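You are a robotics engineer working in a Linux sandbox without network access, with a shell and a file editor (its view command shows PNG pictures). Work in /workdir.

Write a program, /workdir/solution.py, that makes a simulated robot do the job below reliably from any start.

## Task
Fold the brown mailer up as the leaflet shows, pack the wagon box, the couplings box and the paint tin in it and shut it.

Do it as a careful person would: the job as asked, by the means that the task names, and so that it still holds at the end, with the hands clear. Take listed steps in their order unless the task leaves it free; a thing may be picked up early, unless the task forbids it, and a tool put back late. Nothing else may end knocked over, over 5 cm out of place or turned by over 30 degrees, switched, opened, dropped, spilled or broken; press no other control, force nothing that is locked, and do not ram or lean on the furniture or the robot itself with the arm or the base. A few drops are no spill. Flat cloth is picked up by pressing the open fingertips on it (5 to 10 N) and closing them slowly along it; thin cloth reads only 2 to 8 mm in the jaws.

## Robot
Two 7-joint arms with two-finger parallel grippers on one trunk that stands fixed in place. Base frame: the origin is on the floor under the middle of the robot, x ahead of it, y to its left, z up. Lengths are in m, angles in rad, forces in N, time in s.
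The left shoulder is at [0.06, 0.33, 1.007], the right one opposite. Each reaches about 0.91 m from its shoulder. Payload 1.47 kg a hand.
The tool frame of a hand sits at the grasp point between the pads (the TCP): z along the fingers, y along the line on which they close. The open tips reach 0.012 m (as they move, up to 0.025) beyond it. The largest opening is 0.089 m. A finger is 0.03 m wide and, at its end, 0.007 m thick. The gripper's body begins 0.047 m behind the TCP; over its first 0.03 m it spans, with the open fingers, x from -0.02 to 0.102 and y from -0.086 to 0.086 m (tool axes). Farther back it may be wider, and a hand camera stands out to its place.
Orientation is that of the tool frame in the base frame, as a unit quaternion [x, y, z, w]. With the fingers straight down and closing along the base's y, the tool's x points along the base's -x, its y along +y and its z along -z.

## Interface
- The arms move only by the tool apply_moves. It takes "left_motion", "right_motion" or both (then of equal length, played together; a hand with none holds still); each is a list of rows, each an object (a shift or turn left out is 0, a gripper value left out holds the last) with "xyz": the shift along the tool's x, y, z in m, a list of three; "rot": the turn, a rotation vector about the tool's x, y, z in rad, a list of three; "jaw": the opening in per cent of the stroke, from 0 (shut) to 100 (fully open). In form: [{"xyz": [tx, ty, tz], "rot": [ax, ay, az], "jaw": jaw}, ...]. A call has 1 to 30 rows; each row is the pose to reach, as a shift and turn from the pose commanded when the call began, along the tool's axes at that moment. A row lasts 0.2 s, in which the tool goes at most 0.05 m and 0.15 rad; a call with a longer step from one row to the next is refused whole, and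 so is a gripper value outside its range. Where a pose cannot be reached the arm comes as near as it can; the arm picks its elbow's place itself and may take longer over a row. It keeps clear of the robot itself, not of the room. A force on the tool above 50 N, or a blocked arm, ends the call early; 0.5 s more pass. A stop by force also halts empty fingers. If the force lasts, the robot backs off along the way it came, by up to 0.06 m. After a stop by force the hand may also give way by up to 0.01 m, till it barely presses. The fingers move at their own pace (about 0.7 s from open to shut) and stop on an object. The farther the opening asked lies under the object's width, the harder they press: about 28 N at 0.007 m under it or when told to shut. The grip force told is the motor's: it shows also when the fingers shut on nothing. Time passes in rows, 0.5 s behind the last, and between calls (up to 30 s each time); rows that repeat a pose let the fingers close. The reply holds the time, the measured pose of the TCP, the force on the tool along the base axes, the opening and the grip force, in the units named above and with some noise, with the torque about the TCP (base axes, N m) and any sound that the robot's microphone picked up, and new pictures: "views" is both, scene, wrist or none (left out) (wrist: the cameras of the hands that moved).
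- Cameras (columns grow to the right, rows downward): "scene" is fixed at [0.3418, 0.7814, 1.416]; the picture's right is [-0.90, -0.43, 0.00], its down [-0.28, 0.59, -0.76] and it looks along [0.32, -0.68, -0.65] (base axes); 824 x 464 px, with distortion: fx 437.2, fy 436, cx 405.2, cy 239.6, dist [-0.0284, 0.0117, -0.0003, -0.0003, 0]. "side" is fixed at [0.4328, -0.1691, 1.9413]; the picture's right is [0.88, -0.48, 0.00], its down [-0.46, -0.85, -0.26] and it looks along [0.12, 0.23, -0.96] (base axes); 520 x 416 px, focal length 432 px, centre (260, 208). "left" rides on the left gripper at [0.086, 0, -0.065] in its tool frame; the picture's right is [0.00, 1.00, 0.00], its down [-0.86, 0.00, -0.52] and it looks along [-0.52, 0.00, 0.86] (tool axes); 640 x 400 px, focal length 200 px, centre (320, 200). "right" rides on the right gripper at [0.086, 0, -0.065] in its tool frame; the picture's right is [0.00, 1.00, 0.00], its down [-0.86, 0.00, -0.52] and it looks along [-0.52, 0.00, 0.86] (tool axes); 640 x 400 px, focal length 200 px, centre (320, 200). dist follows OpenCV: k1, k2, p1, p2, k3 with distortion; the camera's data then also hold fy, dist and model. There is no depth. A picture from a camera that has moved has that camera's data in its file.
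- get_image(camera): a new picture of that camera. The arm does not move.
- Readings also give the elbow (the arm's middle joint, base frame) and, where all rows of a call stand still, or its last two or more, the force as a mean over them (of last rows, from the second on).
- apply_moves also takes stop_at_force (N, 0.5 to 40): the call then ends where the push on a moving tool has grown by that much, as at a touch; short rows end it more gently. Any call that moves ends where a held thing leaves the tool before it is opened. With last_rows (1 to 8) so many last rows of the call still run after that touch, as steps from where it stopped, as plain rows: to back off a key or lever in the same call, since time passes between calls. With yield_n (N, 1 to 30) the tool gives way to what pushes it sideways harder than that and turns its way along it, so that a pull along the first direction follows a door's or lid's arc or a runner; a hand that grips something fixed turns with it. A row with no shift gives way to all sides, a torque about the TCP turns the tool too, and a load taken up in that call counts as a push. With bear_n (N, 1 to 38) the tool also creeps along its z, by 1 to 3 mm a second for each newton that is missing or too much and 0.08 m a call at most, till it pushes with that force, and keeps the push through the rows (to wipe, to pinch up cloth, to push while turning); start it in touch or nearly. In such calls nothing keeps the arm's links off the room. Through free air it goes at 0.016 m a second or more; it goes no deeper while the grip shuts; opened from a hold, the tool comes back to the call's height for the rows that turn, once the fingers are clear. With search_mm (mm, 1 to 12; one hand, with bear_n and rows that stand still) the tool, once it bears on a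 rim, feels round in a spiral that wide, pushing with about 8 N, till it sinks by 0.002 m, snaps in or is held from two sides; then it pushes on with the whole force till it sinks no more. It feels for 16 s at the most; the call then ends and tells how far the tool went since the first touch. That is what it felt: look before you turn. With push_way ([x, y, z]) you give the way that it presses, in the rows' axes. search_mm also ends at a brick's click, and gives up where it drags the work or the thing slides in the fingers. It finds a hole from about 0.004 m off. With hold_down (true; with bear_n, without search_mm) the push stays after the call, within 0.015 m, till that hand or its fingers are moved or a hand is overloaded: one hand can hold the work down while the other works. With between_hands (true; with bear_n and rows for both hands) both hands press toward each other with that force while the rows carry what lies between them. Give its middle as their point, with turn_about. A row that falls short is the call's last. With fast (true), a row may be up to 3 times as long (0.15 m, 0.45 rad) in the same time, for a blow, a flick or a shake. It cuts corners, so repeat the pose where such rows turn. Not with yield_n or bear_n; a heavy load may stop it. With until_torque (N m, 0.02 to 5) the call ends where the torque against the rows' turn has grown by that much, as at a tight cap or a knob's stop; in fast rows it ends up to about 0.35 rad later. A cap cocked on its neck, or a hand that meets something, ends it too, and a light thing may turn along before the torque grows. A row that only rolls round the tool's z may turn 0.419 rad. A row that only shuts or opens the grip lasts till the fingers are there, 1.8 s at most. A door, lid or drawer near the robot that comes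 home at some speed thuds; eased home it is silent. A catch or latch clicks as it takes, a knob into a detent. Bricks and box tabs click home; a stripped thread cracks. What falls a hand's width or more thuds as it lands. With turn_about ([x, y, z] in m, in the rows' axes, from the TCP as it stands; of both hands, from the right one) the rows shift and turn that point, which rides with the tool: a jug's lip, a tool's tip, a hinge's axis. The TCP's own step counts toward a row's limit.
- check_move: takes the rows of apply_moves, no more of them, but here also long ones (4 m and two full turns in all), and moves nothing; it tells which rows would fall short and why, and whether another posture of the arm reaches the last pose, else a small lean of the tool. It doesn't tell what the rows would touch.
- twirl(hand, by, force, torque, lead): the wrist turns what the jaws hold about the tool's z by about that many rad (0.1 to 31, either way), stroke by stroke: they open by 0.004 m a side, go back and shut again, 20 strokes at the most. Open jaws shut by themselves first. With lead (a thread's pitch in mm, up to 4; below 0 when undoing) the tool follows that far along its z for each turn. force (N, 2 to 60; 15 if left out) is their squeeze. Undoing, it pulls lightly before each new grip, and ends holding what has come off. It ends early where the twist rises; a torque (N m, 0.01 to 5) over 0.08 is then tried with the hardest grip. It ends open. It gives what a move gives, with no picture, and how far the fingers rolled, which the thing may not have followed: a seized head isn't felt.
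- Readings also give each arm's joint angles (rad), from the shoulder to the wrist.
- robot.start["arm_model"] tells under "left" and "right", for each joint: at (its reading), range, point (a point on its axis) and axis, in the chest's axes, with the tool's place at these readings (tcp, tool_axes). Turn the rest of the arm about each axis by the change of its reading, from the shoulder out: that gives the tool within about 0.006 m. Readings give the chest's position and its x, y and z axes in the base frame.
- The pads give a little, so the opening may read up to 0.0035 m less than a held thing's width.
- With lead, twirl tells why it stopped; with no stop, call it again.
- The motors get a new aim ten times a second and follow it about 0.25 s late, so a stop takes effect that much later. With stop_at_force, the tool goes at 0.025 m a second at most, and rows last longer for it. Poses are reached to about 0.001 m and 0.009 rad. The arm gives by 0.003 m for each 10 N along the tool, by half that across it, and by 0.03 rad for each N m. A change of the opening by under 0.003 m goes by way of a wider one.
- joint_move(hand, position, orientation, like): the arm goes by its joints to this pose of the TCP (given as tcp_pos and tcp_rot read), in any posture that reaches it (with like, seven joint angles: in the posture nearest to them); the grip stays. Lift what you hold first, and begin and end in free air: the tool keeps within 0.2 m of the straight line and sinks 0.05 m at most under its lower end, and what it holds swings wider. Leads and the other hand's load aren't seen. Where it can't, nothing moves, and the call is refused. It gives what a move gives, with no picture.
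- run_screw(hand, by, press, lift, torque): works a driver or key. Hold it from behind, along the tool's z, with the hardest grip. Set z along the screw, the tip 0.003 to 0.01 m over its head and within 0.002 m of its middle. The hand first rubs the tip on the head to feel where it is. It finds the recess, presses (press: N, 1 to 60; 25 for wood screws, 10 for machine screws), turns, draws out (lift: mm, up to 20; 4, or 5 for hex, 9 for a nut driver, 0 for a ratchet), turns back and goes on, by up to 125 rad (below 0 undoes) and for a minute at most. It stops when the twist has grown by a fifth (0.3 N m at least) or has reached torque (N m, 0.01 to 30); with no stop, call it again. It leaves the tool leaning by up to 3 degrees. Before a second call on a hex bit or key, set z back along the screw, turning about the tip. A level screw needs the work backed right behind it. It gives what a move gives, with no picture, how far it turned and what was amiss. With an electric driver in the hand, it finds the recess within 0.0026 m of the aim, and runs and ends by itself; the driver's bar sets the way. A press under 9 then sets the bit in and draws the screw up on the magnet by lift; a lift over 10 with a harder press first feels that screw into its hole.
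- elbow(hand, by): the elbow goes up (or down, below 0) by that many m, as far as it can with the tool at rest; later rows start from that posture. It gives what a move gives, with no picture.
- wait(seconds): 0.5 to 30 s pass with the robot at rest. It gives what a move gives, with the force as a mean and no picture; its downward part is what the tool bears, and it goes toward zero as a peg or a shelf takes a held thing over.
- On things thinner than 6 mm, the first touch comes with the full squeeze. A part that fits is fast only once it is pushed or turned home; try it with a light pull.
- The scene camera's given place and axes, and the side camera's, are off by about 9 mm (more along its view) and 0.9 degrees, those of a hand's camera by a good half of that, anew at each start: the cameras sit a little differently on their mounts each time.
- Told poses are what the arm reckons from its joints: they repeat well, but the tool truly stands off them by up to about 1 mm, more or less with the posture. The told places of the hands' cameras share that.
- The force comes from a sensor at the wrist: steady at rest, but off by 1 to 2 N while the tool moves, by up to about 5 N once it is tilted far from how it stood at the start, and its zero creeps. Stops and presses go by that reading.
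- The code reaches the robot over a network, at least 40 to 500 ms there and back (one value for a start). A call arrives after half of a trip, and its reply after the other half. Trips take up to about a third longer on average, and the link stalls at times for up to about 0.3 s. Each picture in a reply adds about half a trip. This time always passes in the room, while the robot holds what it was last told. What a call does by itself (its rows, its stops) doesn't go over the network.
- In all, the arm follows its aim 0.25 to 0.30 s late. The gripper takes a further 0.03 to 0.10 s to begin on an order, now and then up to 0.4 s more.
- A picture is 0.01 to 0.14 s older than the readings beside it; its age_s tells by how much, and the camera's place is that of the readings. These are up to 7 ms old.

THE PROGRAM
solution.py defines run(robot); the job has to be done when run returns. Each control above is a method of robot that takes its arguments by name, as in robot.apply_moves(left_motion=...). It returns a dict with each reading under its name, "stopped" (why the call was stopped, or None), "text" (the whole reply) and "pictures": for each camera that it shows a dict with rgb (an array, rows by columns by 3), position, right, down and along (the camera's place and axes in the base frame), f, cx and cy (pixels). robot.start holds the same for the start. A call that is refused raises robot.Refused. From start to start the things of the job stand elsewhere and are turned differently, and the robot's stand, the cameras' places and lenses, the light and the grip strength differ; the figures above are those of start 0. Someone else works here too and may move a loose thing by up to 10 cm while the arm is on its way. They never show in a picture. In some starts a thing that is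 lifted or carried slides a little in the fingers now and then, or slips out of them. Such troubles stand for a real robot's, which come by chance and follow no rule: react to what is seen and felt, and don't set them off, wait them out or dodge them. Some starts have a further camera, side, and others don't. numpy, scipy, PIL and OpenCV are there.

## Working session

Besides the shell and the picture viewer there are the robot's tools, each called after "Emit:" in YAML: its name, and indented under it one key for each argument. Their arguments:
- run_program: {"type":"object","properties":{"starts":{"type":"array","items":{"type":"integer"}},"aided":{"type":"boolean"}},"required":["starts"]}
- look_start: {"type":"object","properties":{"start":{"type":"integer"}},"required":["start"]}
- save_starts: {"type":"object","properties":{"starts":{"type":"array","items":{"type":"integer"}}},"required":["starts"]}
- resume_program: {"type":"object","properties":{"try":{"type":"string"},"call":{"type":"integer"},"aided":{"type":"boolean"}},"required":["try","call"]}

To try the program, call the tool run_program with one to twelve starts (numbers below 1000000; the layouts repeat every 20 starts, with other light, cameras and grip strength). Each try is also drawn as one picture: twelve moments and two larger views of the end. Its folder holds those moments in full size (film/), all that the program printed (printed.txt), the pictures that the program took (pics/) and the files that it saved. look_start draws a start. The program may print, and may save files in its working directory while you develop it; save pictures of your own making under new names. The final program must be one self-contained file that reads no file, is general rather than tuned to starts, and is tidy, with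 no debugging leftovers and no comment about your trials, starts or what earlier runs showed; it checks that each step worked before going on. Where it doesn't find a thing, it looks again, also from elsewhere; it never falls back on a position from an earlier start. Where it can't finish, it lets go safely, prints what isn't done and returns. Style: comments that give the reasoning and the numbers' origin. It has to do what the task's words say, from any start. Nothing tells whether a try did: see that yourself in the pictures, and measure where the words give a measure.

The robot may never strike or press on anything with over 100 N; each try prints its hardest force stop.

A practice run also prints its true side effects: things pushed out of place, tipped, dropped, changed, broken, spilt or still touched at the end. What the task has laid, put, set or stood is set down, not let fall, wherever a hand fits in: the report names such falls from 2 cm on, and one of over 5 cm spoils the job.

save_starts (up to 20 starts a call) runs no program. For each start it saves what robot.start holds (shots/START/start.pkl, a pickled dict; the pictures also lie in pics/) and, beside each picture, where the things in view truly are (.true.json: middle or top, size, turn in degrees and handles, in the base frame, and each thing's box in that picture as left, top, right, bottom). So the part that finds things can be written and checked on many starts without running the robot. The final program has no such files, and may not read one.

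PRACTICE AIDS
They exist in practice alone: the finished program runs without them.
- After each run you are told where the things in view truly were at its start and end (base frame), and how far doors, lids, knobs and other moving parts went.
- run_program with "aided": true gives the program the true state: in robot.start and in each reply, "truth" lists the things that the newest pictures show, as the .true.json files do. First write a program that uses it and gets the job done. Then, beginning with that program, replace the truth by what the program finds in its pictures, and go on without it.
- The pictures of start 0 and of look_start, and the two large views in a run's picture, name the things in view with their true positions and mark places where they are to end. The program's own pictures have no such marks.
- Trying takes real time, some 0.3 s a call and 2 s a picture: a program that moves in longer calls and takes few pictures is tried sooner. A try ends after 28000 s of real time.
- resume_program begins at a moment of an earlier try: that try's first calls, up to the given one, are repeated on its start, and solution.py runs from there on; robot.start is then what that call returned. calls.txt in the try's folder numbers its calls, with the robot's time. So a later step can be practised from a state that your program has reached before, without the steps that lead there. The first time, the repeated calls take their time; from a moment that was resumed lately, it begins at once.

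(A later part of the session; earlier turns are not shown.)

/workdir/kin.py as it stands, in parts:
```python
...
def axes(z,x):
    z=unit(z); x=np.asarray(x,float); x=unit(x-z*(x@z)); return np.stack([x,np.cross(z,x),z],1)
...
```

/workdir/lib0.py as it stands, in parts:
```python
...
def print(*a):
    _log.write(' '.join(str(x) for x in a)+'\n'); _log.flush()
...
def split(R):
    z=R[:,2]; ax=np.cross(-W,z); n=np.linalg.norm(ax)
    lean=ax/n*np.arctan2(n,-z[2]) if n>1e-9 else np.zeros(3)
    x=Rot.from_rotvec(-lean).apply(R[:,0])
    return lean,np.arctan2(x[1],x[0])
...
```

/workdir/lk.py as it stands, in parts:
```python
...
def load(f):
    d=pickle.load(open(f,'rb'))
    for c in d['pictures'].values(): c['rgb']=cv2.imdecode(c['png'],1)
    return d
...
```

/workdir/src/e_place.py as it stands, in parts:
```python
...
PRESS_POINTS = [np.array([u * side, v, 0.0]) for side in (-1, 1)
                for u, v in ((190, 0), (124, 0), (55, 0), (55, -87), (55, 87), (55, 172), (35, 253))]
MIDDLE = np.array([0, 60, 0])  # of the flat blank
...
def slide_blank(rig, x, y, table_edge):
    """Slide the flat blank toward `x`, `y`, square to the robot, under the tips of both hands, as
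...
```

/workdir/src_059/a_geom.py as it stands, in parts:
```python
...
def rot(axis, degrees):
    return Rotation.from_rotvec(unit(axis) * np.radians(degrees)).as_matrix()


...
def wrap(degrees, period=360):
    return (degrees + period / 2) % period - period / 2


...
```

```bash
cd /workdir && W=200 ./lh 060 45 "raise the front" "fold the right" ; W=200 ./lh 060 42 "pack the" "crease" | head -40; grep -h "J[lr]\[" runs/060_*/log.txt | wc -l; grep -l "J[lr]\[" runs/060_*/log.txt
```

```text
STEP raise the front wall call=65 t=115
drag grip t=123 | bw=69 l=11 M[-1 1 2] 0 0
2.7
dragged t=127 | bw=69 l=11 M[-1 0 1] 0 0
share 0.96 [9739]
LOOK v22 t=132 (439,219,739.7,-90) err[-1.2 -1.4 0.2] back=69 lid=79 tuck=81
held t=141 L e[1 9 14] F[1 3 26] w0 | bw=69 l=11 M[-1 2 1] 0 0
pushed t=144 L e[1 12 16] F[2 7 25] w0 R e[-2 -5 2] F[0 -7 3] w44 | bw=69 l=11 M[-1 2 1] 0 0
(3, 19) t=145 L e[1 12 16] F[2 7 24] w0 R e[-1 -9 -2] F[1 -11 -1] w44 | bw=69 fw=3 l=11 M[-1 2 1] 0 0
RESUME stopped in row 2 (left hand): the force on the tool passed its limit a 0
(12, 22) t=148 L e[0 13 16] F[1 9 25] w0 | bw=67 l=11 M[-2 6 1] 1 0
(25, 27) t=149 L e[0 13 16] F[1 9 26] w0 | bw=67 l=11 M[-2 5 1] 1 0
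off t=150 L e[0 10 14] F[0 5 27] w0 R e[1 2 1] F[0 0 2] w42 | bw=67 l=11 M[-2 5 1] 1 0
in t=152 L e[0 10 14] F[0 5 27] w0 | bw=67 l=11 M[-2 5 1] 1 0
over t=155 L e[0 9 14] F[0 5 27] w0 | bw=67 l=11 M[-2 5 1] 1 0
front t=164 | M[-2 4 1] 1 0
share 0.96 [13887, 13885]
LOOK v24 t=171 (443,220,739.7,-89) err[-0.1 -0.9 0.1] front=3 back=68 lid=78 tuck=79
held t=182 L e[0 10 15] F[0 6 26] w0 | bw=67 l=11 M[-1 0 1] 0 0
pushed t=185 L e[0 13 16] F[-1 9 26] w0 R e[-3 -7 2] F[0 -8 4] w43 | bw=67 l=11 M[-1 0 1] 0 0
(3, 19) t=186 L e[0 13 16] F[-1 9 26] w0 R e[-2 -11 -2] F[0 -11 -1] w44 | bw=67 l=11 M[-1 0 1] 0 0
(12, 22) t=187 L e[0 13 16] F[-1 9 26] w0 R e[-2 -12 -2] F[0 -13 -1] w44 | bw=67 fw=12 l=11 M[-1 0 1] 0 0
(25, 23) t=188 L e[0 13 16] F[-1 9 26] w0 R e[-3 -12 -1] F[0 -13 0] w44 | bw=67 fw=23 l=11 M[-1 0 1] 0 0
off t=189 L e[0 10 15] F[0 4 27] w0 | bw=67 fw=5 l=11 M[-1 0 1] 0 0
in t=192 L e[0 10 15] F[0 4 27] w0 R e[-1 -3 0] F[-2 -3 -2] w42 | bw=67 fw=42 l=11 M[-1 0 1] 0 0
over t=195 L e[0 10 15] F[-1 4 27] w0 R e[-2 -2 2] F[-1 -1 3] w14 | bw=67 fw=133 l=11 M[-1 0 1] 0 0
front t=203 | M[-1 -2 1] 0 0
share 0.98 [12784, 12115]
LOOK v26 t=209 (440,220,739.7,-89) err[-0.6 -0.7 0] front=70 back=67 lid=77 tuck=79
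STEP fold the right ears in call=113 t=209
STEP pack the goods call=212 t=460
drag grip t=468 | bw=85 liw=89 lwt=90 l=-24 rwt=88 tf=17 M[1 6 2] 0 0
2.7
dragged t=472 | bw=85 liw=89 lwt=90 l=-24 rwt=88 tf=17 M[1 7 1] 0 0
share 0.88 [7866]
LOOK v35 t=478 (434,129,739.5,-90) err[-3 -0.7 -0.1] front=91 back=83 lid=61 tuck=78 lo=90 lt=81 li=99 ro=89 rt=81 ri=99
wagon box (array([264.8, -88.5, 6]), 90)
at t=488 R e[0 0 0] F[1 -1 2] w70 | lwt=90 l=-24 riw=92 rwt=88 tf=17 M[0 3 1] 0 0 | stopped in row 2 (right hand)
grip t=489 R e[-2 4 7] F[4 2 15] w0 | lwt=90 l=-24 riw=92 rwt=88 tf=17 M[0 3 1] 0 0
0.0 [4 2.2 15.2]
TROUBLE the wagon box is not in the jaws ['fetch:1371', 'pack:969']
share 0.78 [8426]
LOOK v38 t=501 (433,129,739.5,-90) err[-4.3 0.1 -0.2] front=91 back=81 lid=61 tuck=78 lo=90 lt=81 li=99 ro=89 rt=81 ri=99
wagon box None
wagon box (array([275.1, -62.5, 6]), 83)
wagon box (array([274.2, -58.4, 6]), 91)
at t=514 | lwt=90 l=-24 riw=92 rwt=88 tf=17 M[0 4 1] 0 0
grip t=516 R e[0 1 3] F[0 0 5] w41 | lwt=90 l=-24 riw=92 rwt=88 tf=17 M[0 4 1] 0 0
41.300000000000004 [-0.3 -0.5 5.4]
down t=524 | bw=85 fw=86 liw=89 lwt=90 riw=92 rwt=88 M[-1 4 1] 0 0 | stopped in row 4 (right hand)
[0.1 0.8 3]
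packed t=526 | bw=85 fw=86 lwt=90 l=-24 riw=92 rwt=88 tf=17 M[-1 2 1] 0 0
share 0.78 [7112]
LOOK v43 t=530 (430,130,739.5,-90) err[-4.7 -0.2 0.1] front=91 back=80 lid=61 tuck=78 lo=90 lt=81 li=99 ro=89 rt=81 ri=99
wagon box (array([-22.4, -14.2, 3]), 91)
couplings box (array([260.5, -5.3, 6]), 79)
at t=542 | lwt=90 l=-24 riw=92 rwt=88 tf=17 M[0 5 1] 0 0
grip t=544 | lwt=90 l=-24 riw=92 rwt=88 tf=17 M[0 5 1] 0 0
51.3 [0 -0.1 -0.1]
down t=555 | bw=85 fw=86 liw=89 lwt=90 l=-24 riw=92 M[0 5 1] 1 0 | stopped in row 5 (right hand)
[0.4 -2.1 0.6]
packed t=557 | bw=85 fw=86 lwt=90 l=-24 riw=92 rwt=88 tf=17 M[0 5 1] 1 0
share 0.79 [6592]
LOOK v47 t=562 (431,130,739.5,-90) err[-4.1 0.2 -0.2] front=91 back=81 lid=61 tuck=78 lo=90 lt=81 li=99 ro=89 rt=81 ri=99
wagon box (array([-22.3, -14.9, 3]), -89)
couplings box (array([-20.3, 26.3, 3]), 92)
paint tin (array([286.6, 67.3, 6]), 1)
at t=574 | lwt=90 l=-24 riw=92 rwt=88 tf=17 M[0 4 1] 1 0
grip t=575 | lwt=90 l=-24 riw=92 rwt=88 tf=17 M[0 4 1] 1 0
33.5 [0.2 0.2 0.1]
28
runs/060_start40/log.txt
runs/060_start42/log.txt
runs/060_start43/log.txt
runs/060_start45/log.txt
runs/060_start47/log.txt
runs/060_start48/log.txt
runs/060_start49/log.txt
runs/060_start50/log.txt
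runs/060_start53/log.txt
runs/060_start56/log.txt
runs/060_start58/log.txt
```

```bash
cd /workdir && for s in 40 42 43 45 47 48 49 50 53 56 58; do echo == $s; ./lg 060 start$s | sed -n '/STEP lock the left/,$p' | grep -E "^LOOK" | awk 'NR==1||NR>=5' | sed -E 's/ (lo|lt|li|ro|rt|ri|[lr][fb]e)=[0-9]+//g; s/LOOK v[0-9]+ t=[0-9]+//' | cut -c1-130; done
```

```text
== 40
 (439,213,739.8,-88) err[-1.7 -0.3 0.3] front=86 back=83 lid=60 tuck=78
 (463,131,739.8,-89) err[-2.2 -0.3 0.2] front=87 back=83 lid=60 tuck=77
 (465,131,739.8,-89) err[-0.8 -0.5 -0.1] front=87 back=82 lid=88 tuck=134 lw=56 rw=54
 (444,132,739.8,-89) err[1.6 -0.1 0.3] front=87 back=90 lid=140 tuck=183 lw=87 rw=86
 (436,130,739.8,-88) err[1.8 -0.6 0.2] front=87 back=89 lid=176 tuck=249 lw=87 rw=86
== 42
 (431,216,739.5,-92) err[-4.7 0.6 -0.3] front=93 back=81 lid=61 tuck=79
 (431,130,739.5,-90) err[-4.1 0.2 -0.2] front=91 back=81 lid=61 tuck=78
 (431,130,739.5,-90) err[-4.2 0.2 -0.1] front=91 back=81 lid=61 tuck=78
 (432,131,739.5,-90) err[0.6 -0.5 -0.1] front=91 back=85 lid=88 tuck=137 lw=52 rw=52
 (410,131,739.5,-89) err[1 -0.5 0.3] front=91 back=92 lid=138 tuck=180 lw=89 rw=89
 (409,130,739.5,-89) err[1 -0.2 0.3] front=91 back=92 lid=180 tuck=262 lw=89 rw=89
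== 43
 (438,218,739.4,-90) err[-1.1 0.3 -0.3] front=87 back=89 lid=62 tuck=80
 (435,130,739.4,-89) err[0.6 0.1 -0.3] front=85 back=88 lid=61 tuck=77
 (440,132,739.4,-90) err[1.6 0.1 -0.2] front=85 back=87 lid=90 tuck=137 lw=55 rw=49
 (419,132,739.4,-88) err[1.4 0.5 0.2] front=85 back=92 lid=137 tuck=185 lw=87 rw=86
 (415,130,739.4,-87) err[0.9 0.2 0.6] front=85 back=91 lid=176 tuck=258 lw=87 rw=86
== 45
 (435,212,739.7,-90) err[-2.5 -0.3 0] front=87 back=84 lid=60 tuck=78
 (431,131,739.7,-90) err[-2.2 -0.3 0] front=87 back=84 lid=60 tuck=78
 (434,130,739.7,-91) err[0.5 -0.2 -0.2] front=87 back=86 lid=87 tuck=134 lw=52 rw=54
 (415,130,739.7,-91) err[0.4 0 0.3] front=87 back=93 lid=135 tuck=182 lw=87 rw=92
 (411,129,739.7,-90) err[0.6 -0.8 0.3] front=87 back=93 lid=179 tuck=260 lw=87 rw=92
== 47
 (453,220,739.3,-89) err[-1.5 0.7 0] front=85 back=85 lid=60 tuck=79
 (447,121,739.3,-87) err[-2.1 0.7 0] front=87 back=83 lid=60 tuck=77
 (447,121,739.3,-87) err[-2.2 0.7 0.1] front=87 back=83 lid=60 tuck=77
 (448,122,739.3,-87) err[-0.6 1.1 -0.1] front=87 back=83 lid=87 tuck=134 lw=56 rw=59
 (420,122,739.3,-86) err[0.1 1.2 0.2] front=87 back=88 lid=139 tuck=184 lw=88 rw=87
 (413,120,739.3,-86) err[-0.1 1.1 0.2] front=87 back=88 lid=179 tuck=267 lw=88 rw=87
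== 48
 (429,216,740.0,-89) err[-2.5 0.4 0.3] front=87 back=85 lid=59 tuck=79
 (429,128,740.0,-89) err[-4 -1 0.5] front=89 back=82 lid=61 tuck=79
 (432,127,740.0,-88) err[-1.5 -1.6 0.2] front=89 back=83 lid=89 tuck=135 lw=53 rw=47
 (408,126,740.0,-87) err[0.9 -0.9 0] front=89 back=90 lid=139 tuck=188 lw=87 rw=87
 (403,124,740.0,-86) err[0.5 -1.5 0] front=89 back=90 lid=176 tuck=267 lw=87 rw=87
== 49
 (494,215,739.6,-90) err[-1.4 -1 -0.1] front=86 back=84 lid=60 tuck=79
 (512,130,739.6,-90) err[-1.6 -1.4 0] front=86 back=84 lid=60 tuck=79
 (515,131,739.6,-90) err[0.5 -0.8 -0.1] front=86 back=84 lid=87 tuck=132 lw=55 rw=55
 (492,132,739.6,-88) err[1.4 -0.9 0.2] front=86 back=88 lid=139 tuck=154 lw=88 rw=88
 (482,131,739.6,-86) err[0.9 -0.6 0.4] front=86 back=87 lid=180 tuck=267 lw=88 rw=88
== 50
 (420,213,740.0,-91) err[-1 0.5 -0.1] front=87 back=84 lid=62 tuck=79
 (430,131,740.0,-90) err[-1.3 0.7 -0.1] front=89 back=83 lid=63 tuck=78
 (429,131,740.0,-90) err[-2.8 1.1 0.1] front=89 back=79 lid=91 tuck=134 lw=57 rw=57
 (402,132,740.0,-89) err[0.7 0.4 0.1] front=89 back=88 lid=138 tuck=184 lw=88 rw=86
 (393,130,740.0,-88) err[0 0.8 0.1] front=89 back=87 lid=179 tuck=267 lw=88 rw=86
== 53
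 (439,248,740.0,-91) err[-0.1 0.3 -0.3] front=87 back=87 lid=63 tuck=80
 (430,147,740.0,-89) err[-1.7 0 -0.1] front=89 back=85 lid=64 tuck=79
 (433,147,740.0,-89) err[1.2 -0.2 0.1] front=87 back=86 lid=89 tuck=134 lw=59 rw=58
 (403,144,740.0,-90) err[0.3 -0.2 -0.5] front=87 back=89 lid=135 tuck=182 lw=88 rw=85
 (400,144,740.0,-90) err[-0.3 0.6 -0.4] front=87 back=89 lid=183 tuck=261 lw=88 rw=85
== 56
 (441,217,739.7,-95) err[-4.2 0 0.1] front=90 back=81 lid=61 tuck=78
 (434,130,739.7,-90) err[-1.8 -0.1 0.1] front=87 back=83 lid=61 tuck=78
 (435,132,739.7,-90) err[-0.7 1 -0.2] front=87 back=82 lid=87 tuck=133 lw=55 rw=54
 (411,130,739.7,-87) err[-0.7 -0.1 0.4] front=87 back=88 lid=141 tuck=185 lw=88 rw=87
 (404,129,739.7,-86) err[-0.1 0.6 0.7] front=87 back=88 lid=175 tuck=264 lw=88 rw=87
== 58
 (445,219,739.8,-89) err[-0.8 0 -0.2] front=86 back=84 lid=61 tuck=78
 (459,131,739.8,-90) err[-2.4 -0.1 -0.2] front=88 back=83 lid=62 tuck=79
 (460,133,739.8,-90) err[-0.8 0.5 -0.3] front=88 back=82 lid=89 tuck=136 lw=56 rw=52
 (440,133,739.8,-91) err[0.6 0.2 0.2] front=88 back=88 lid=134 tuck=178 lw=87 rw=86
 (435,131,739.8,-90) err[-0.2 0.1 0.3] front=88 back=88 lid=175 tuck=252 lw=87 rw=86
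```

```bash
cd /workdir && cat chk.py | head -60; W=170 ./lh 060 49 "crease" | grep -v share
```

```text
import sys,kin
from kin import report
for f in ('a_geom','b_rig','f_fold','g_pack','h_shut'): exec(open(f'src/{f}.py').read())
P=((440,220,-90),)
T=dict(fw=90,bw=85,lfe=90,rfe=90,lbe=90,rbe=90,row=90,low=90,rwt=85,lwt=85,riw=95,liw=95)
r=lambda tag,a,L=None,R=None: report(tag,dict(T,**a),L,R,P)




for p,wg in (((77,102,62,122,42),55),((85,96,48,76,28),105),((108,87,48,76,27),105),((142,82,48,76,27),105),((152,84,50,112,28),88),((167,90,52,120,26),88)):
  q=[on_wing(h,*p) for h in HANDS]; r((p[0],round(q[0].w),q[0].R[:,0].round(1)),dict(l=max(p[0],85)-85,tf=51,rlw=wg,llw=wg),*q)
STEP crease the lid's flaps call=321 t=646
tuck t=662 | bw=84 lwt=90 l=-23 riw=88 rwt=91 tf=18 M[-1 2 1] 0 0
wing t=668 R e[0 1 0] F[1 0 0] w3 | bw=84 liw=89 llw=112 lwt=90 l=-24 rwt=91 tf=18 M[1 0 2] 1 0
off t=670 | bw=84 liw=89 llw=56 lwt=90 l=-23 rwt=91 tf=18 M[-2 2 2] 0 0
released t=676 | llw=56 lwt=90 riw=88 rwt=91 M[-2 2 1] 0 0
tuck t=685 | bw=84 liw=89 llw=56 lwt=90 l=-23 rwt=91 tf=18 M[-1 2 1] 0 0
wing t=692 L e[0 0 1] F[-2 0 1] w3 R e[0 0 0] F[2 0 -1] w0 | bw=84 fw=84 llw=56 l=-23 riw=88 rlw=110 rwt=91 tf=18 M[-3 2 2] 0 0
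off t=693 | bw=84 llw=56 lwt=90 l=-22 riw=88 rlw=55 rwt=91 tf=17 M[-1 3 1] 0 0
at wall t=699 L e[0 0 1] F[0 0 2] w3 | bw=84 fw=84 llw=56 l=-22 riw=88 rlw=55 rwt=91 tf=17 M[-1 3 1] 0 0 Jr[-1.8 -0.5 2.6 2.2 -1.2 0.3 -1.1]
wall t=700 | bw=84 fw=84 llw=56 l=-22 riw=89 rlw=55 rwt=91 tf=17 M[-2 3 2] 0 0 Jr[-1.8 -0.5 2.6 2.2 -1.2 0.3 -1.1]
9.6
behind t=705 L e[0 1 2] F[0 0 0] w0 R e[-2 1 3] F[0 1 4] w10 | bw=84 fw=84 llw=56 l=-22 riw=89 rlw=55 rwt=91 tf=17 M[-2 3 2] 0 0 Jr[-1.8 -0.5 2.6 2.2 -1.2 0.3 -1.1]
pushed t=708 L e[1 0 3] F[1 1 1] w0 R e[-2 1 3] F[0 0 4] w10 | bw=84 fw=84 llw=55 l=27 riw=89 rlw=54 rwt=91 tf=24 M[-2 2 2] 0 0 Jr[-1.8 -0.5 2.6 2.2 -1.2 0.3 -1.1]
tuck bent t=710 L e[0 0 5] F[0 0 5] w0 R e[-2 1 3] F[-1 2 4] w10 | bw=84 fw=84 llw=55 l=28 riw=89 rlw=54 rwt=92 tf=92 M[-2 2 2] 0 0 Jr[-1.8 -0.5 2.6 2.2 -1.2 0.3 -1.1]
eased t=712 R e[-2 1 3] F[0 0 4] w10 | bw=84 fw=84 llw=55 riw=89 rlw=54 rwt=92 tf=46 M[-2 2 2] 0 0 Jr[-1.8 -0.5 2.6 2.2 -1.2 0.3 -1.1]
creased t=722 | liw=88 llw=55 lwt=92 riw=89 rlw=54 rwt=90 tf=46 M[-2 3 1] 0 0 Jr[-1.9 0.4 2.4 2.5 -1.2 0.6 -1.7]
LOOK v61 t=730 (515,131,739.6,-90) err[0.5 -0.8 -0.1] front=86 back=84 lid=87 tuck=132 lo=89 lt=81 li=99 lw=55 ro=90 rt=81 ri=99 rw=55
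STEP put the wings in call=355 t=730
wide t=740 | liw=88 llw=55 lwt=92 rlw=54 rwt=90 tf=46 M[-1 0 1] 0 0
wings t=742 L e[-1 0 -1] F[-2 0 1] w43 R e[1 1 0] F[2 0 0] w43 | liw=88 llw=101 lwt=92 riw=89 rlw=101 rwt=90 tf=45 M[0 -1 2] 1 1
108 t=744 L e[-1 0 -1] F[-1 1 1] w42 | liw=88 llw=100 lwt=92 l=21 riw=89 rlw=102 rwt=90 tf=45 M[1 -4 1] 1 0
142 t=748 L e[-1 0 0] F[-2 1 2] w41 R e[0 1 0] F[2 0 0] w41 | liw=88 llw=100 lwt=92 l=50 riw=89 rlw=102 rwt=90 M[0 -9 1] 2 0
pressed t=751 L e[-1 0 0] F[0 1 3] w74 | liw=88 llw=88 lwt=92 riw=89 rlw=88 rwt=90 M[-2 -21 1] 2 0
eased t=754 | liw=88 llw=88 lwt=92 l=53 riw=89 rlw=88 rwt=90 M[-2 -24 1] 2 0
left t=757 L e[0 0 0] F[1 0 1] w78 | liw=88 llw=88 lwt=92 rlw=88 rwt=90 M[-2 -24 1] 2 0
LOOK v63 t=762 (492,132,739.6,-88) err[1.4 -0.9 0.2] front=86 back=88 lid=139 tuck=154 lo=89 lt=81 li=99 lw=88 ro=90 rt=81 ri=99 rw=88
STEP shut the lid call=368 t=762
before t=774 L e[1 0 2] F[0 0 1] w78 R e[-1 -3 -2] F[0 0 -1] w0 | bw=87 liw=88 llw=88 lwt=92 l=53 riw=89 rlw=88 rwt=90 tf=45 M[-1 -1 1] 0 0
on lid t=776 R e[0 -3 -1] F[0 0 0] w0 | bw=87 fw=84 llw=88 lwt=92 l=52 riw=89 rlw=88 rwt=90 tf=45 M[-1 -7 1] 2 0
78 t=777 L e[0 -1 3] F[-1 -1 3] w69 R e[0 -2 -1] F[0 2 0] w0 | bw=87 fw=84 llw=88 lwt=92 l=52 riw=89 rlw=88 rwt=90 tf=77 M[0 -6 1] 1 0
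120 t=779 L e[1 -1 2] F[-1 -3 3] w46 R e[1 -1 -1] F[0 4 -1] w0 | bw=87 fw=84 liw=88 llw=88 lwt=92 l=52 riw=89 rlw=88 tf=120 M[0 -6 1] 1 0
edge t=780 L e[1 0 3] F[0 -1 3] w46 R e[0 -2 -1] F[0 3 0] w0 | bw=87 fw=84 liw=88 llw=88 lwt=92 l=58 rlw=88 tf=121 M[0 -6 1] 1 0
in t=783 L e[1 1 5] F[0 0 5] w52 R e[0 -3 -2] F[0 1 0] w0 | bw=87 fw=84 liw=88 llw=88 lwt=92 l=72 tf=112 M[0 -7 1] 1 0
down t=784 L e[1 2 5] F[-1 1 6] w73 R e[0 -3 -2] F[0 0 0] w0 | bw=87 fw=84 liw=88 llw=89 lwt=92 l=83 tf=92 M[1 -10 1] 1 0
lifted t=786 R e[0 -3 -2] F[-1 0 0] w0 | bw=87 fw=84 liw=88 llw=89 lwt=92 l=83 rlw=89 tf=91 M[0 -10 1] 1 0
pressed t=791 L e[1 0 2] F[1 1 2] w0 R e[-2 -2 -2] F[0 0 -1] w0 | bw=87 fw=84 liw=88 llw=89 lwt=92 l=95 rlw=89 rwt=90 tf=84 M[0 -11 1] 1 0
shut t=797 | liw=88 llw=89 lwt=92 rlw=89 rwt=90 M[0 -11 1] 1 0
LOOK v65 t=802 (482,131,739.6,-86) err[0.9 -0.6 0.4] front=86 back=87 lid=180 tuck=267 lo=89 lt=81 li=99 lw=88 ro=90 rt=81 ri=99 rw=88
20:30:59
```

```bash
cd /workdir && python3 - <<'E'
import pickle,glob,numpy as np
for run in sorted(glob.glob('runs/060_*')):
    last={}
    for f in sorted(glob.glob(run+'/view_*.pkl')):
        T=pickle.load(open(f,'rb'))['truth']
        for n in ('goods board','wagon box','couplings box','paint tin'):
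            if n in T:
                c=np.array([*T[n]['centre'][:2],T[n]['yaw']/1000])*1000
                if n in last and 2<np.hypot(*(c-last[n][0])[:2])<130: print(run[9:],n,last[n][1],'->',f[-13:-10].strip('_'),f.split('view_')[1][:3],(c-last[n][0]).round())
                last[n]=c,f.split('view_')[1][:3]
E
grep -E "^(STEP|LOOK)" runs/060_start45/log.txt | cut -c1-50 | sed -n 7,40p | paste - - 
```

```text
start40 wagon box 052 -> 05 053 [-24.   1.  -1.]
start40 couplings box 052 -> 05 053 [-23.   1.   0.]
start40 paint tin 052 -> 05 053 [-25.  -2.   0.]
start40 wagon box 054 -> 05 055 [-7. -2.  0.]
start40 couplings box 054 -> 05 055 [-7. -1.  0.]
start40 paint tin 054 -> 05 055 [-6. -2.  1.]
start42 wagon box 035 -> 03 036 [28. -8.  2.]
start42 wagon box 051 -> 05 052 [-4.  3.  0.]
start42 couplings box 051 -> 05 052 [-3.  1.  0.]
start42 paint tin 051 -> 05 052 [-4.  1. -1.]
start42 wagon box 053 -> 05 054 [-23.  -1.   0.]
start42 couplings box 053 -> 05 054 [-23.   0.   0.]
start42 paint tin 053 -> 05 054 [-23.  -2.   1.]
start43 wagon box 048 -> 04 049 [3. 2. 0.]
start43 couplings box 048 -> 04 049 [ 3.  1. -1.]
start43 paint tin 048 -> 04 049 [2. 1. 0.]
start43 wagon box 050 -> 05 051 [-21.   0.   1.]
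start43 couplings box 050 -> 05 051 [-20.   1.   1.]
start43 paint tin 050 -> 05 051 [-19.  -1.   1.]
start43 wagon box 052 -> 05 053 [-4. -2.  0.]
start43 couplings box 052 -> 05 053 [-4. -1.  1.]
start43 paint tin 052 -> 05 053 [-2. -3.  2.]
start45 wagon box 005 -> 00 006 [16. -2. -4.]
start45 couplings box 005 -> 00 006 [10. -1. -4.]
start45 paint tin 005 -> 00 006 [ 4.  1. -4.]
start45 goods board 005 -> 040 040 [11.  0. -4.]
start45 wagon box 053 -> 05 054 [-20.   1.  -1.]
start45 couplings box 053 -> 05 054 [-19.   0.  -1.]
start45 paint tin 053 -> 05 054 [-20.  -1.   0.]
start45 wagon box 055 -> 05 056 [-4.  0.  1.]
start45 couplings box 055 -> 05 056 [-5.  1.  1.]
start45 paint tin 055 -> 05 056 [-3. -1.  2.]
start47 wagon box 042 -> 043 043 [ 14. -10.   4.]
start47 couplings box 042 -> 043 043 [13. -8.  4.]
start47 paint tin 047 -> 04 048 [17. -1. -2.]
start47 wagon box 052 -> 05 053 [-31.   0.   0.]
start47 couplings box 052 -> 05 053 [-29.   0.   0.]
start47 paint tin 052 -> 05 053 [-30.  -2.   0.]
start47 wagon box 054 -> 05 055 [-6. -3.  0.]
start47 couplings box 054 -> 05 055 [-7. -2.  1.]
start47 paint tin 054 -> 05 055 [-5. -4.  1.]
start48 wagon box 055 -> 05 056 [-28.  -1.   2.]
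start48 couplings box 055 -> 05 056 [-27.   0.   1.]
start48 paint tin 055 -> 05 056 [-25.  -3.   1.]
start48 wagon box 057 -> 05 058 [-3. -1.  0.]
start48 couplings box 057 -> 05 058 [-4. -1.  1.]
start48 paint tin 057 -> 05 058 [-3. -2.  1.]
start49 couplings box 058 -> 05 059 [2. 2. 0.]
start49 wagon box 060 -> 06 061 [-25.   1.   1.]
start49 couplings box 060 -> 06 061 [-24.   2.   1.]
start49 paint tin 060 -> 06 061 [-23.   0.   2.]
start49 wagon box 062 -> 06 063 [-10.  -2.   1.]
start49 couplings box 062 -> 06 063 [-10.  -1.   2.]
start49 paint tin 062 -> 06 063 [-8. -2.  2.]
start50 wagon box 054 -> 05 055 [-30.   2.   1.]
start50 couplings box 054 -> 05 055 [-30.   3.   1.]
start50 paint tin 054 -> 05 055 [ -28.    1. -359.]
start50 wagon box 056 -> 05 057 [-8. -2.  0.]
start50 couplings box 056 -> 05 057 [-8. -1.  0.]
start50 paint tin 056 -> 05 057 [-7. -2.  1.]
start53 wagon box 050 -> 05 051 [-31.  -2.  -1.]
start53 couplings box 050 -> 05 051 [-29.  -2.  -1.]
start53 paint tin 050 -> 05 051 [-31.  -4.   0.]
start53 paint tin 052 -> 05 053 [-2. -1.  0.]
start56 wagon box 047 -> 04 048 [-25.  -1.   2.]
start56 couplings box 047 -> 04 048 [-25.   1.   2.]
start56 paint tin 047 -> 04 048 [-22.  -1.   3.]
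start56 wagon box 049 -> 05 050 [-7. -1.  0.]
start56 couplings box 049 -> 05 050 [-7. -1.  1.]
start56 paint tin 049 -> 05 050 [-6. -4.  1.]
start58 wagon box 054 -> 05 055 [-1.  2.  0.]
start58 couplings box 054 -> 05 055 [-1.  2. -1.]
start58 paint tin 054 -> 05 055 [-3.  2.  0.]
start58 wagon box 056 -> 05 057 [-23.   2.  -2.]
start58 couplings box 056 -> 05 057 [-22.   0.  -1.]
start58 paint tin 056 -> 05 057 [-24.  -1.  -1.]
start58 wagon box 058 -> 05 059 [-4. -3.  1.]
start58 couplings box 058 -> 05 059 [-4. -2.  1.]
start58 paint tin 058 -> 05 059 [-3. -3.  1.]
LOOK v18 t=72 (377,202,739.7,-91) err[-0.9 -0.2 -0	LOOK v18 t=72 (377,202,739.7,-90) err
STEP raise the back wall call=47 t=72	LOOK v20 t=115 (374,200,739.7,-90) err[-0.8 -1.2  
STEP raise the front wall call=65 t=115	LOOK v22 t=132 (439,219,739.7,-90) err[-1.2 -1.4  
LOOK v24 t=171 (443,220,739.7,-89) err[-0.1 -0.9  	LOOK v26 t=209 (440,220,739.7,-89) err[-0.6 -0.7 -
STEP fold the right ears in call=113 t=209	LOOK v28 t=253 (440,220,739.7,-89) err[-0.6 -1.2 -
STEP fold the left ears in call=131 t=253	LOOK v30 t=296 (439,219,739.7,-89) err[-0.7 -0.8 -
STEP curl the left side wall call=148 t=296	LOOK v32 t=337 (439,217,739.7,-89) err[-1.2 -1.4  
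STEP bend the lid back call=166 t=337	LOOK v34 t=374 (442,218,739.7,-90) err[-0.1 -0.3 -
STEP lock the right side wall call=182 t=374	LOOK v36 t=447 (436,212,739.7,-90) err[-2.3 -0.6 -
STEP lock the left side wall call=217 t=447	LOOK v38 t=501 (435,212,739.7,-90) err[-2.5 -0.3 -
STEP pack the goods call=243 t=501	LOOK v40 t=518 (432,130,739.7,-90) err[-1.3 -0.8  
LOOK v43 t=548 (430,130,739.7,-90) err[-2.7 -0.3 -	LOOK v47 t=578 (431,131,739.7,-90) err[-2.3 -0.3  
LOOK v51 t=606 (431,131,739.7,-90) err[-2.2 -0.3 -	STEP crease the lid's flaps call=300 t=609
LOOK v54 t=688 (434,130,739.7,-91) err[ 0.5 -0.2 -	STEP put the wings in call=335 t=688
LOOK v56 t=720 (415,130,739.7,-91) err[0.4 0.  0.3	STEP shut the lid call=348 t=720
LOOK v58 t=760 (411,129,739.7,-90) err[ 0.6 -0.8  	
```

```bash
cd /workdir && W=170 ./lh 060 47 "pack the" "crease" | grep -v share | head -24; python3 - <<'E'
import pickle,glob
for f in sorted(glob.glob('/workdir/runs/060_start47/view_04[0-4]*.pkl')):
    T=pickle.load(open(f,'rb'))['truth']; print(f[-18:],{k:(v['centre'],v['yaw']) for k,v in T.items() if k in('goods board','wagon box')})
print(T.get('goods board'))
E
```

```text
STEP pack the goods call=211 t=451
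drag grip t=461 | bw=85 liw=90 lwt=90 l=-24 rwt=87 tf=17 M[0 2 3] 0 0
2.8
dragged t=464 | bw=85 liw=90 lwt=90 l=-23 rwt=87 tf=16 M[0 3 2] 0 0
LOOK v35 t=470 (432,130,739.3,-90) err[-1.5 0.4 0] front=87 back=84 lid=62 tuck=78 lo=89 lt=81 li=99 ro=89 rt=81 ri=99
wagon box (array([312.7, 134.4, 6]), -23)
at t=478 | lwt=90 l=-23 riw=92 rwt=87 tf=16 M[0 1 2] 0 0
grip t=480 | lwt=90 l=-23 riw=92 rwt=87 tf=16 M[0 1 2] 0 0
41.300000000000004 [0.1 -0.2 -0.3]
down t=489 | bw=85 fw=84 liw=90 lwt=90 riw=92 rwt=87 M[0 1 2] 0 0 | stopped in row 5 (right hand)
[-1.2 1.6 0]
packed t=492 | bw=85 fw=84 lwt=90 l=-23 riw=92 rwt=87 tf=16 M[0 1 2] 0 0
LOOK v38 t=499 (431,131,739.3,-90) err[-2.4 0.5 0] front=87 back=83 lid=61 tuck=78 lo=89 lt=81 li=99 ro=89 rt=81 ri=99
wagon box (array([-24.6, -12.8, 3]), 90)
couplings box (array([237.9, 163.2, 6]), -33)
at t=512 | lwt=90 l=-23 riw=92 rwt=87 tf=16 M[0 2 2] 0 0
grip t=514 | lwt=90 l=-23 riw=92 rwt=87 tf=16 M[0 2 2] 0 0
51.1 [0.4 -0.2 -0.5]
down t=523 | bw=85 fw=84 liw=90 lwt=90 l=-23 riw=92 M[0 3 2] 0 0 | stopped in row 5 (right hand)
[0.6 1.1 0.7]
packed t=526 | bw=85 fw=84 l=-23 riw=92 rwt=87 tf=16 M[0 3 2] 0 0
LOOK v42 t=530 (432,131,739.3,-90) err[-2 1 0.1] front=87 back=83 lid=62 tuck=79 lo=89 lt=81 li=99 ro=89 rt=81 ri=99
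wagon box (array([-24.9, -13.7, 3]), 89)
couplings box (array([-21.4, 31 , 3]), 90)
/view_040_left.pkl {'wagon box': ([0.418, 0.155, 0.758], -91.0)}
view_041_right.pkl {'wagon box': ([0.418, 0.155, 0.758], -91.0)}
view_042_right.pkl {'wagon box': ([0.418, 0.155, 0.758], -91.0)}
view_043_right.pkl {'wagon box': ([0.432, 0.145, 0.758], -87.0), 'goods board': ([0.599, -0.118, 0.743], 153.0)}
/view_044_left.pkl {'wagon box': ([0.431, 0.146, 0.758], -87.0)}
None
```

```bash
cd /workdir && cp -r src src_060 && cat > slsim.py <<'E'
# offline: does slide_blank find press points from every layout, with a lagging blank?
import glob,re,sys,json
for f in ('a_geom','b_rig','c_shape','e_place'): exec(open(f'src/{f}.py').read())
def log(*a):
    global L; L=a
class Stop(Exception): pass
class R(Rig):
    def __init__(s): pass
    def ready(s,**k): raise Stop
seen={}
for f in sorted(glob.glob('runs/05[5-9]_*/log.txt')+glob.glob('runs/06*/log.txt')):
    t=open(f).read(); m=re.findall(r'LOOK v4 t=\d+ \((\d+),(-?\d+),[\d.]+,(-?\d+)\)',t); e=re.search(r'edge ([\d.]+) flat at ([\d.]+) ([\d.]+)',t)
    if m and e: seen[int(f.split('start')[1].split('/')[0])%20]=[float(v) for v in (*m[-1],*e.groups())]
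for k,(x,y,yaw,edge,X,Y) in sorted(seen.items()):
    out=[]
    for n in range(14):
        if np.hypot(x-X,y-Y)<30 and abs(wrap(yaw+90))<10 and edge+6<x<X+12: break
        r=R(); r.origin=np.array([x,y,740.]); r.axes=rot(W,yaw)
        try: slide_blank(r,X,Y,edge+15)
        except Stop: pass
        except Trouble: out.append('FAIL'); break
        _,share,turn,shift,pts,room=L
        out.append(f'{share}:{pts[0][0]:.0f},{pts[0][1]:.0f}/{pts[1][0]:.0f},{pts[1][1]:.0f}({room:.0f})')
        mid=r.origin+r.axes@(MIDDLE+shift*share*0.65); yaw+=turn*share*0.4; x,y=(mid-rot(W,yaw)@MIDDLE)[:2]
    print(k,len(out),*out[:5])
E
sed -i 's/((190, 0), (124, 0), (55, 0)/((124, 0), (55, 0)/' src/e_place.py && python3 slsim.py
```

```text
0 2 1:-124,0/124,0(6) 1:-124,0/124,0(28)
1 1 1:-124,0/124,0(58)
2 1 1:-55,172/124,0(58)
3 2 1:-55,172/124,0(58) 1:-55,172/124,0(58)
4 2 1:-124,0/124,0(58) 1:-55,172/124,0(58)
5 1 1:-124,0/124,0(53)
6 1 1:-124,0/55,172(58)
7 1 1:-55,172/124,0(53)
8 2 1:-124,0/124,0(47) 1:-124,0/55,172(58)
9 7 0.35:-55,-87/-35,253(37) 0.35:-55,-87/55,172(56) 0.5:-124,0/55,172(36) 0.7:-124,0/55,87(4) 0.7:-124,0/55,87(3)
10 2 1:-124,0/124,0(49) 1:-124,0/55,172(58)
11 1 1:-124,0/55,172(58)
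12 1 1:-124,0/124,0(58)
13 2 1:-55,172/124,0(36) 1:-55,172/124,0(58)
14 1 1:-55,172/124,0(58)
15 2 1:-55,172/124,0(32) 1:-55,172/124,0(58)
16 1 1:-124,0/124,0(58)
17 2 1:-55,172/124,0(23) 1:-55,172/124,0(58)
18 3 0.7:-124,0/124,0(56) 1:-124,0/124,0(17) 1:-124,0/124,0(31)
19 1 1:-124,0/124,0(58)
```

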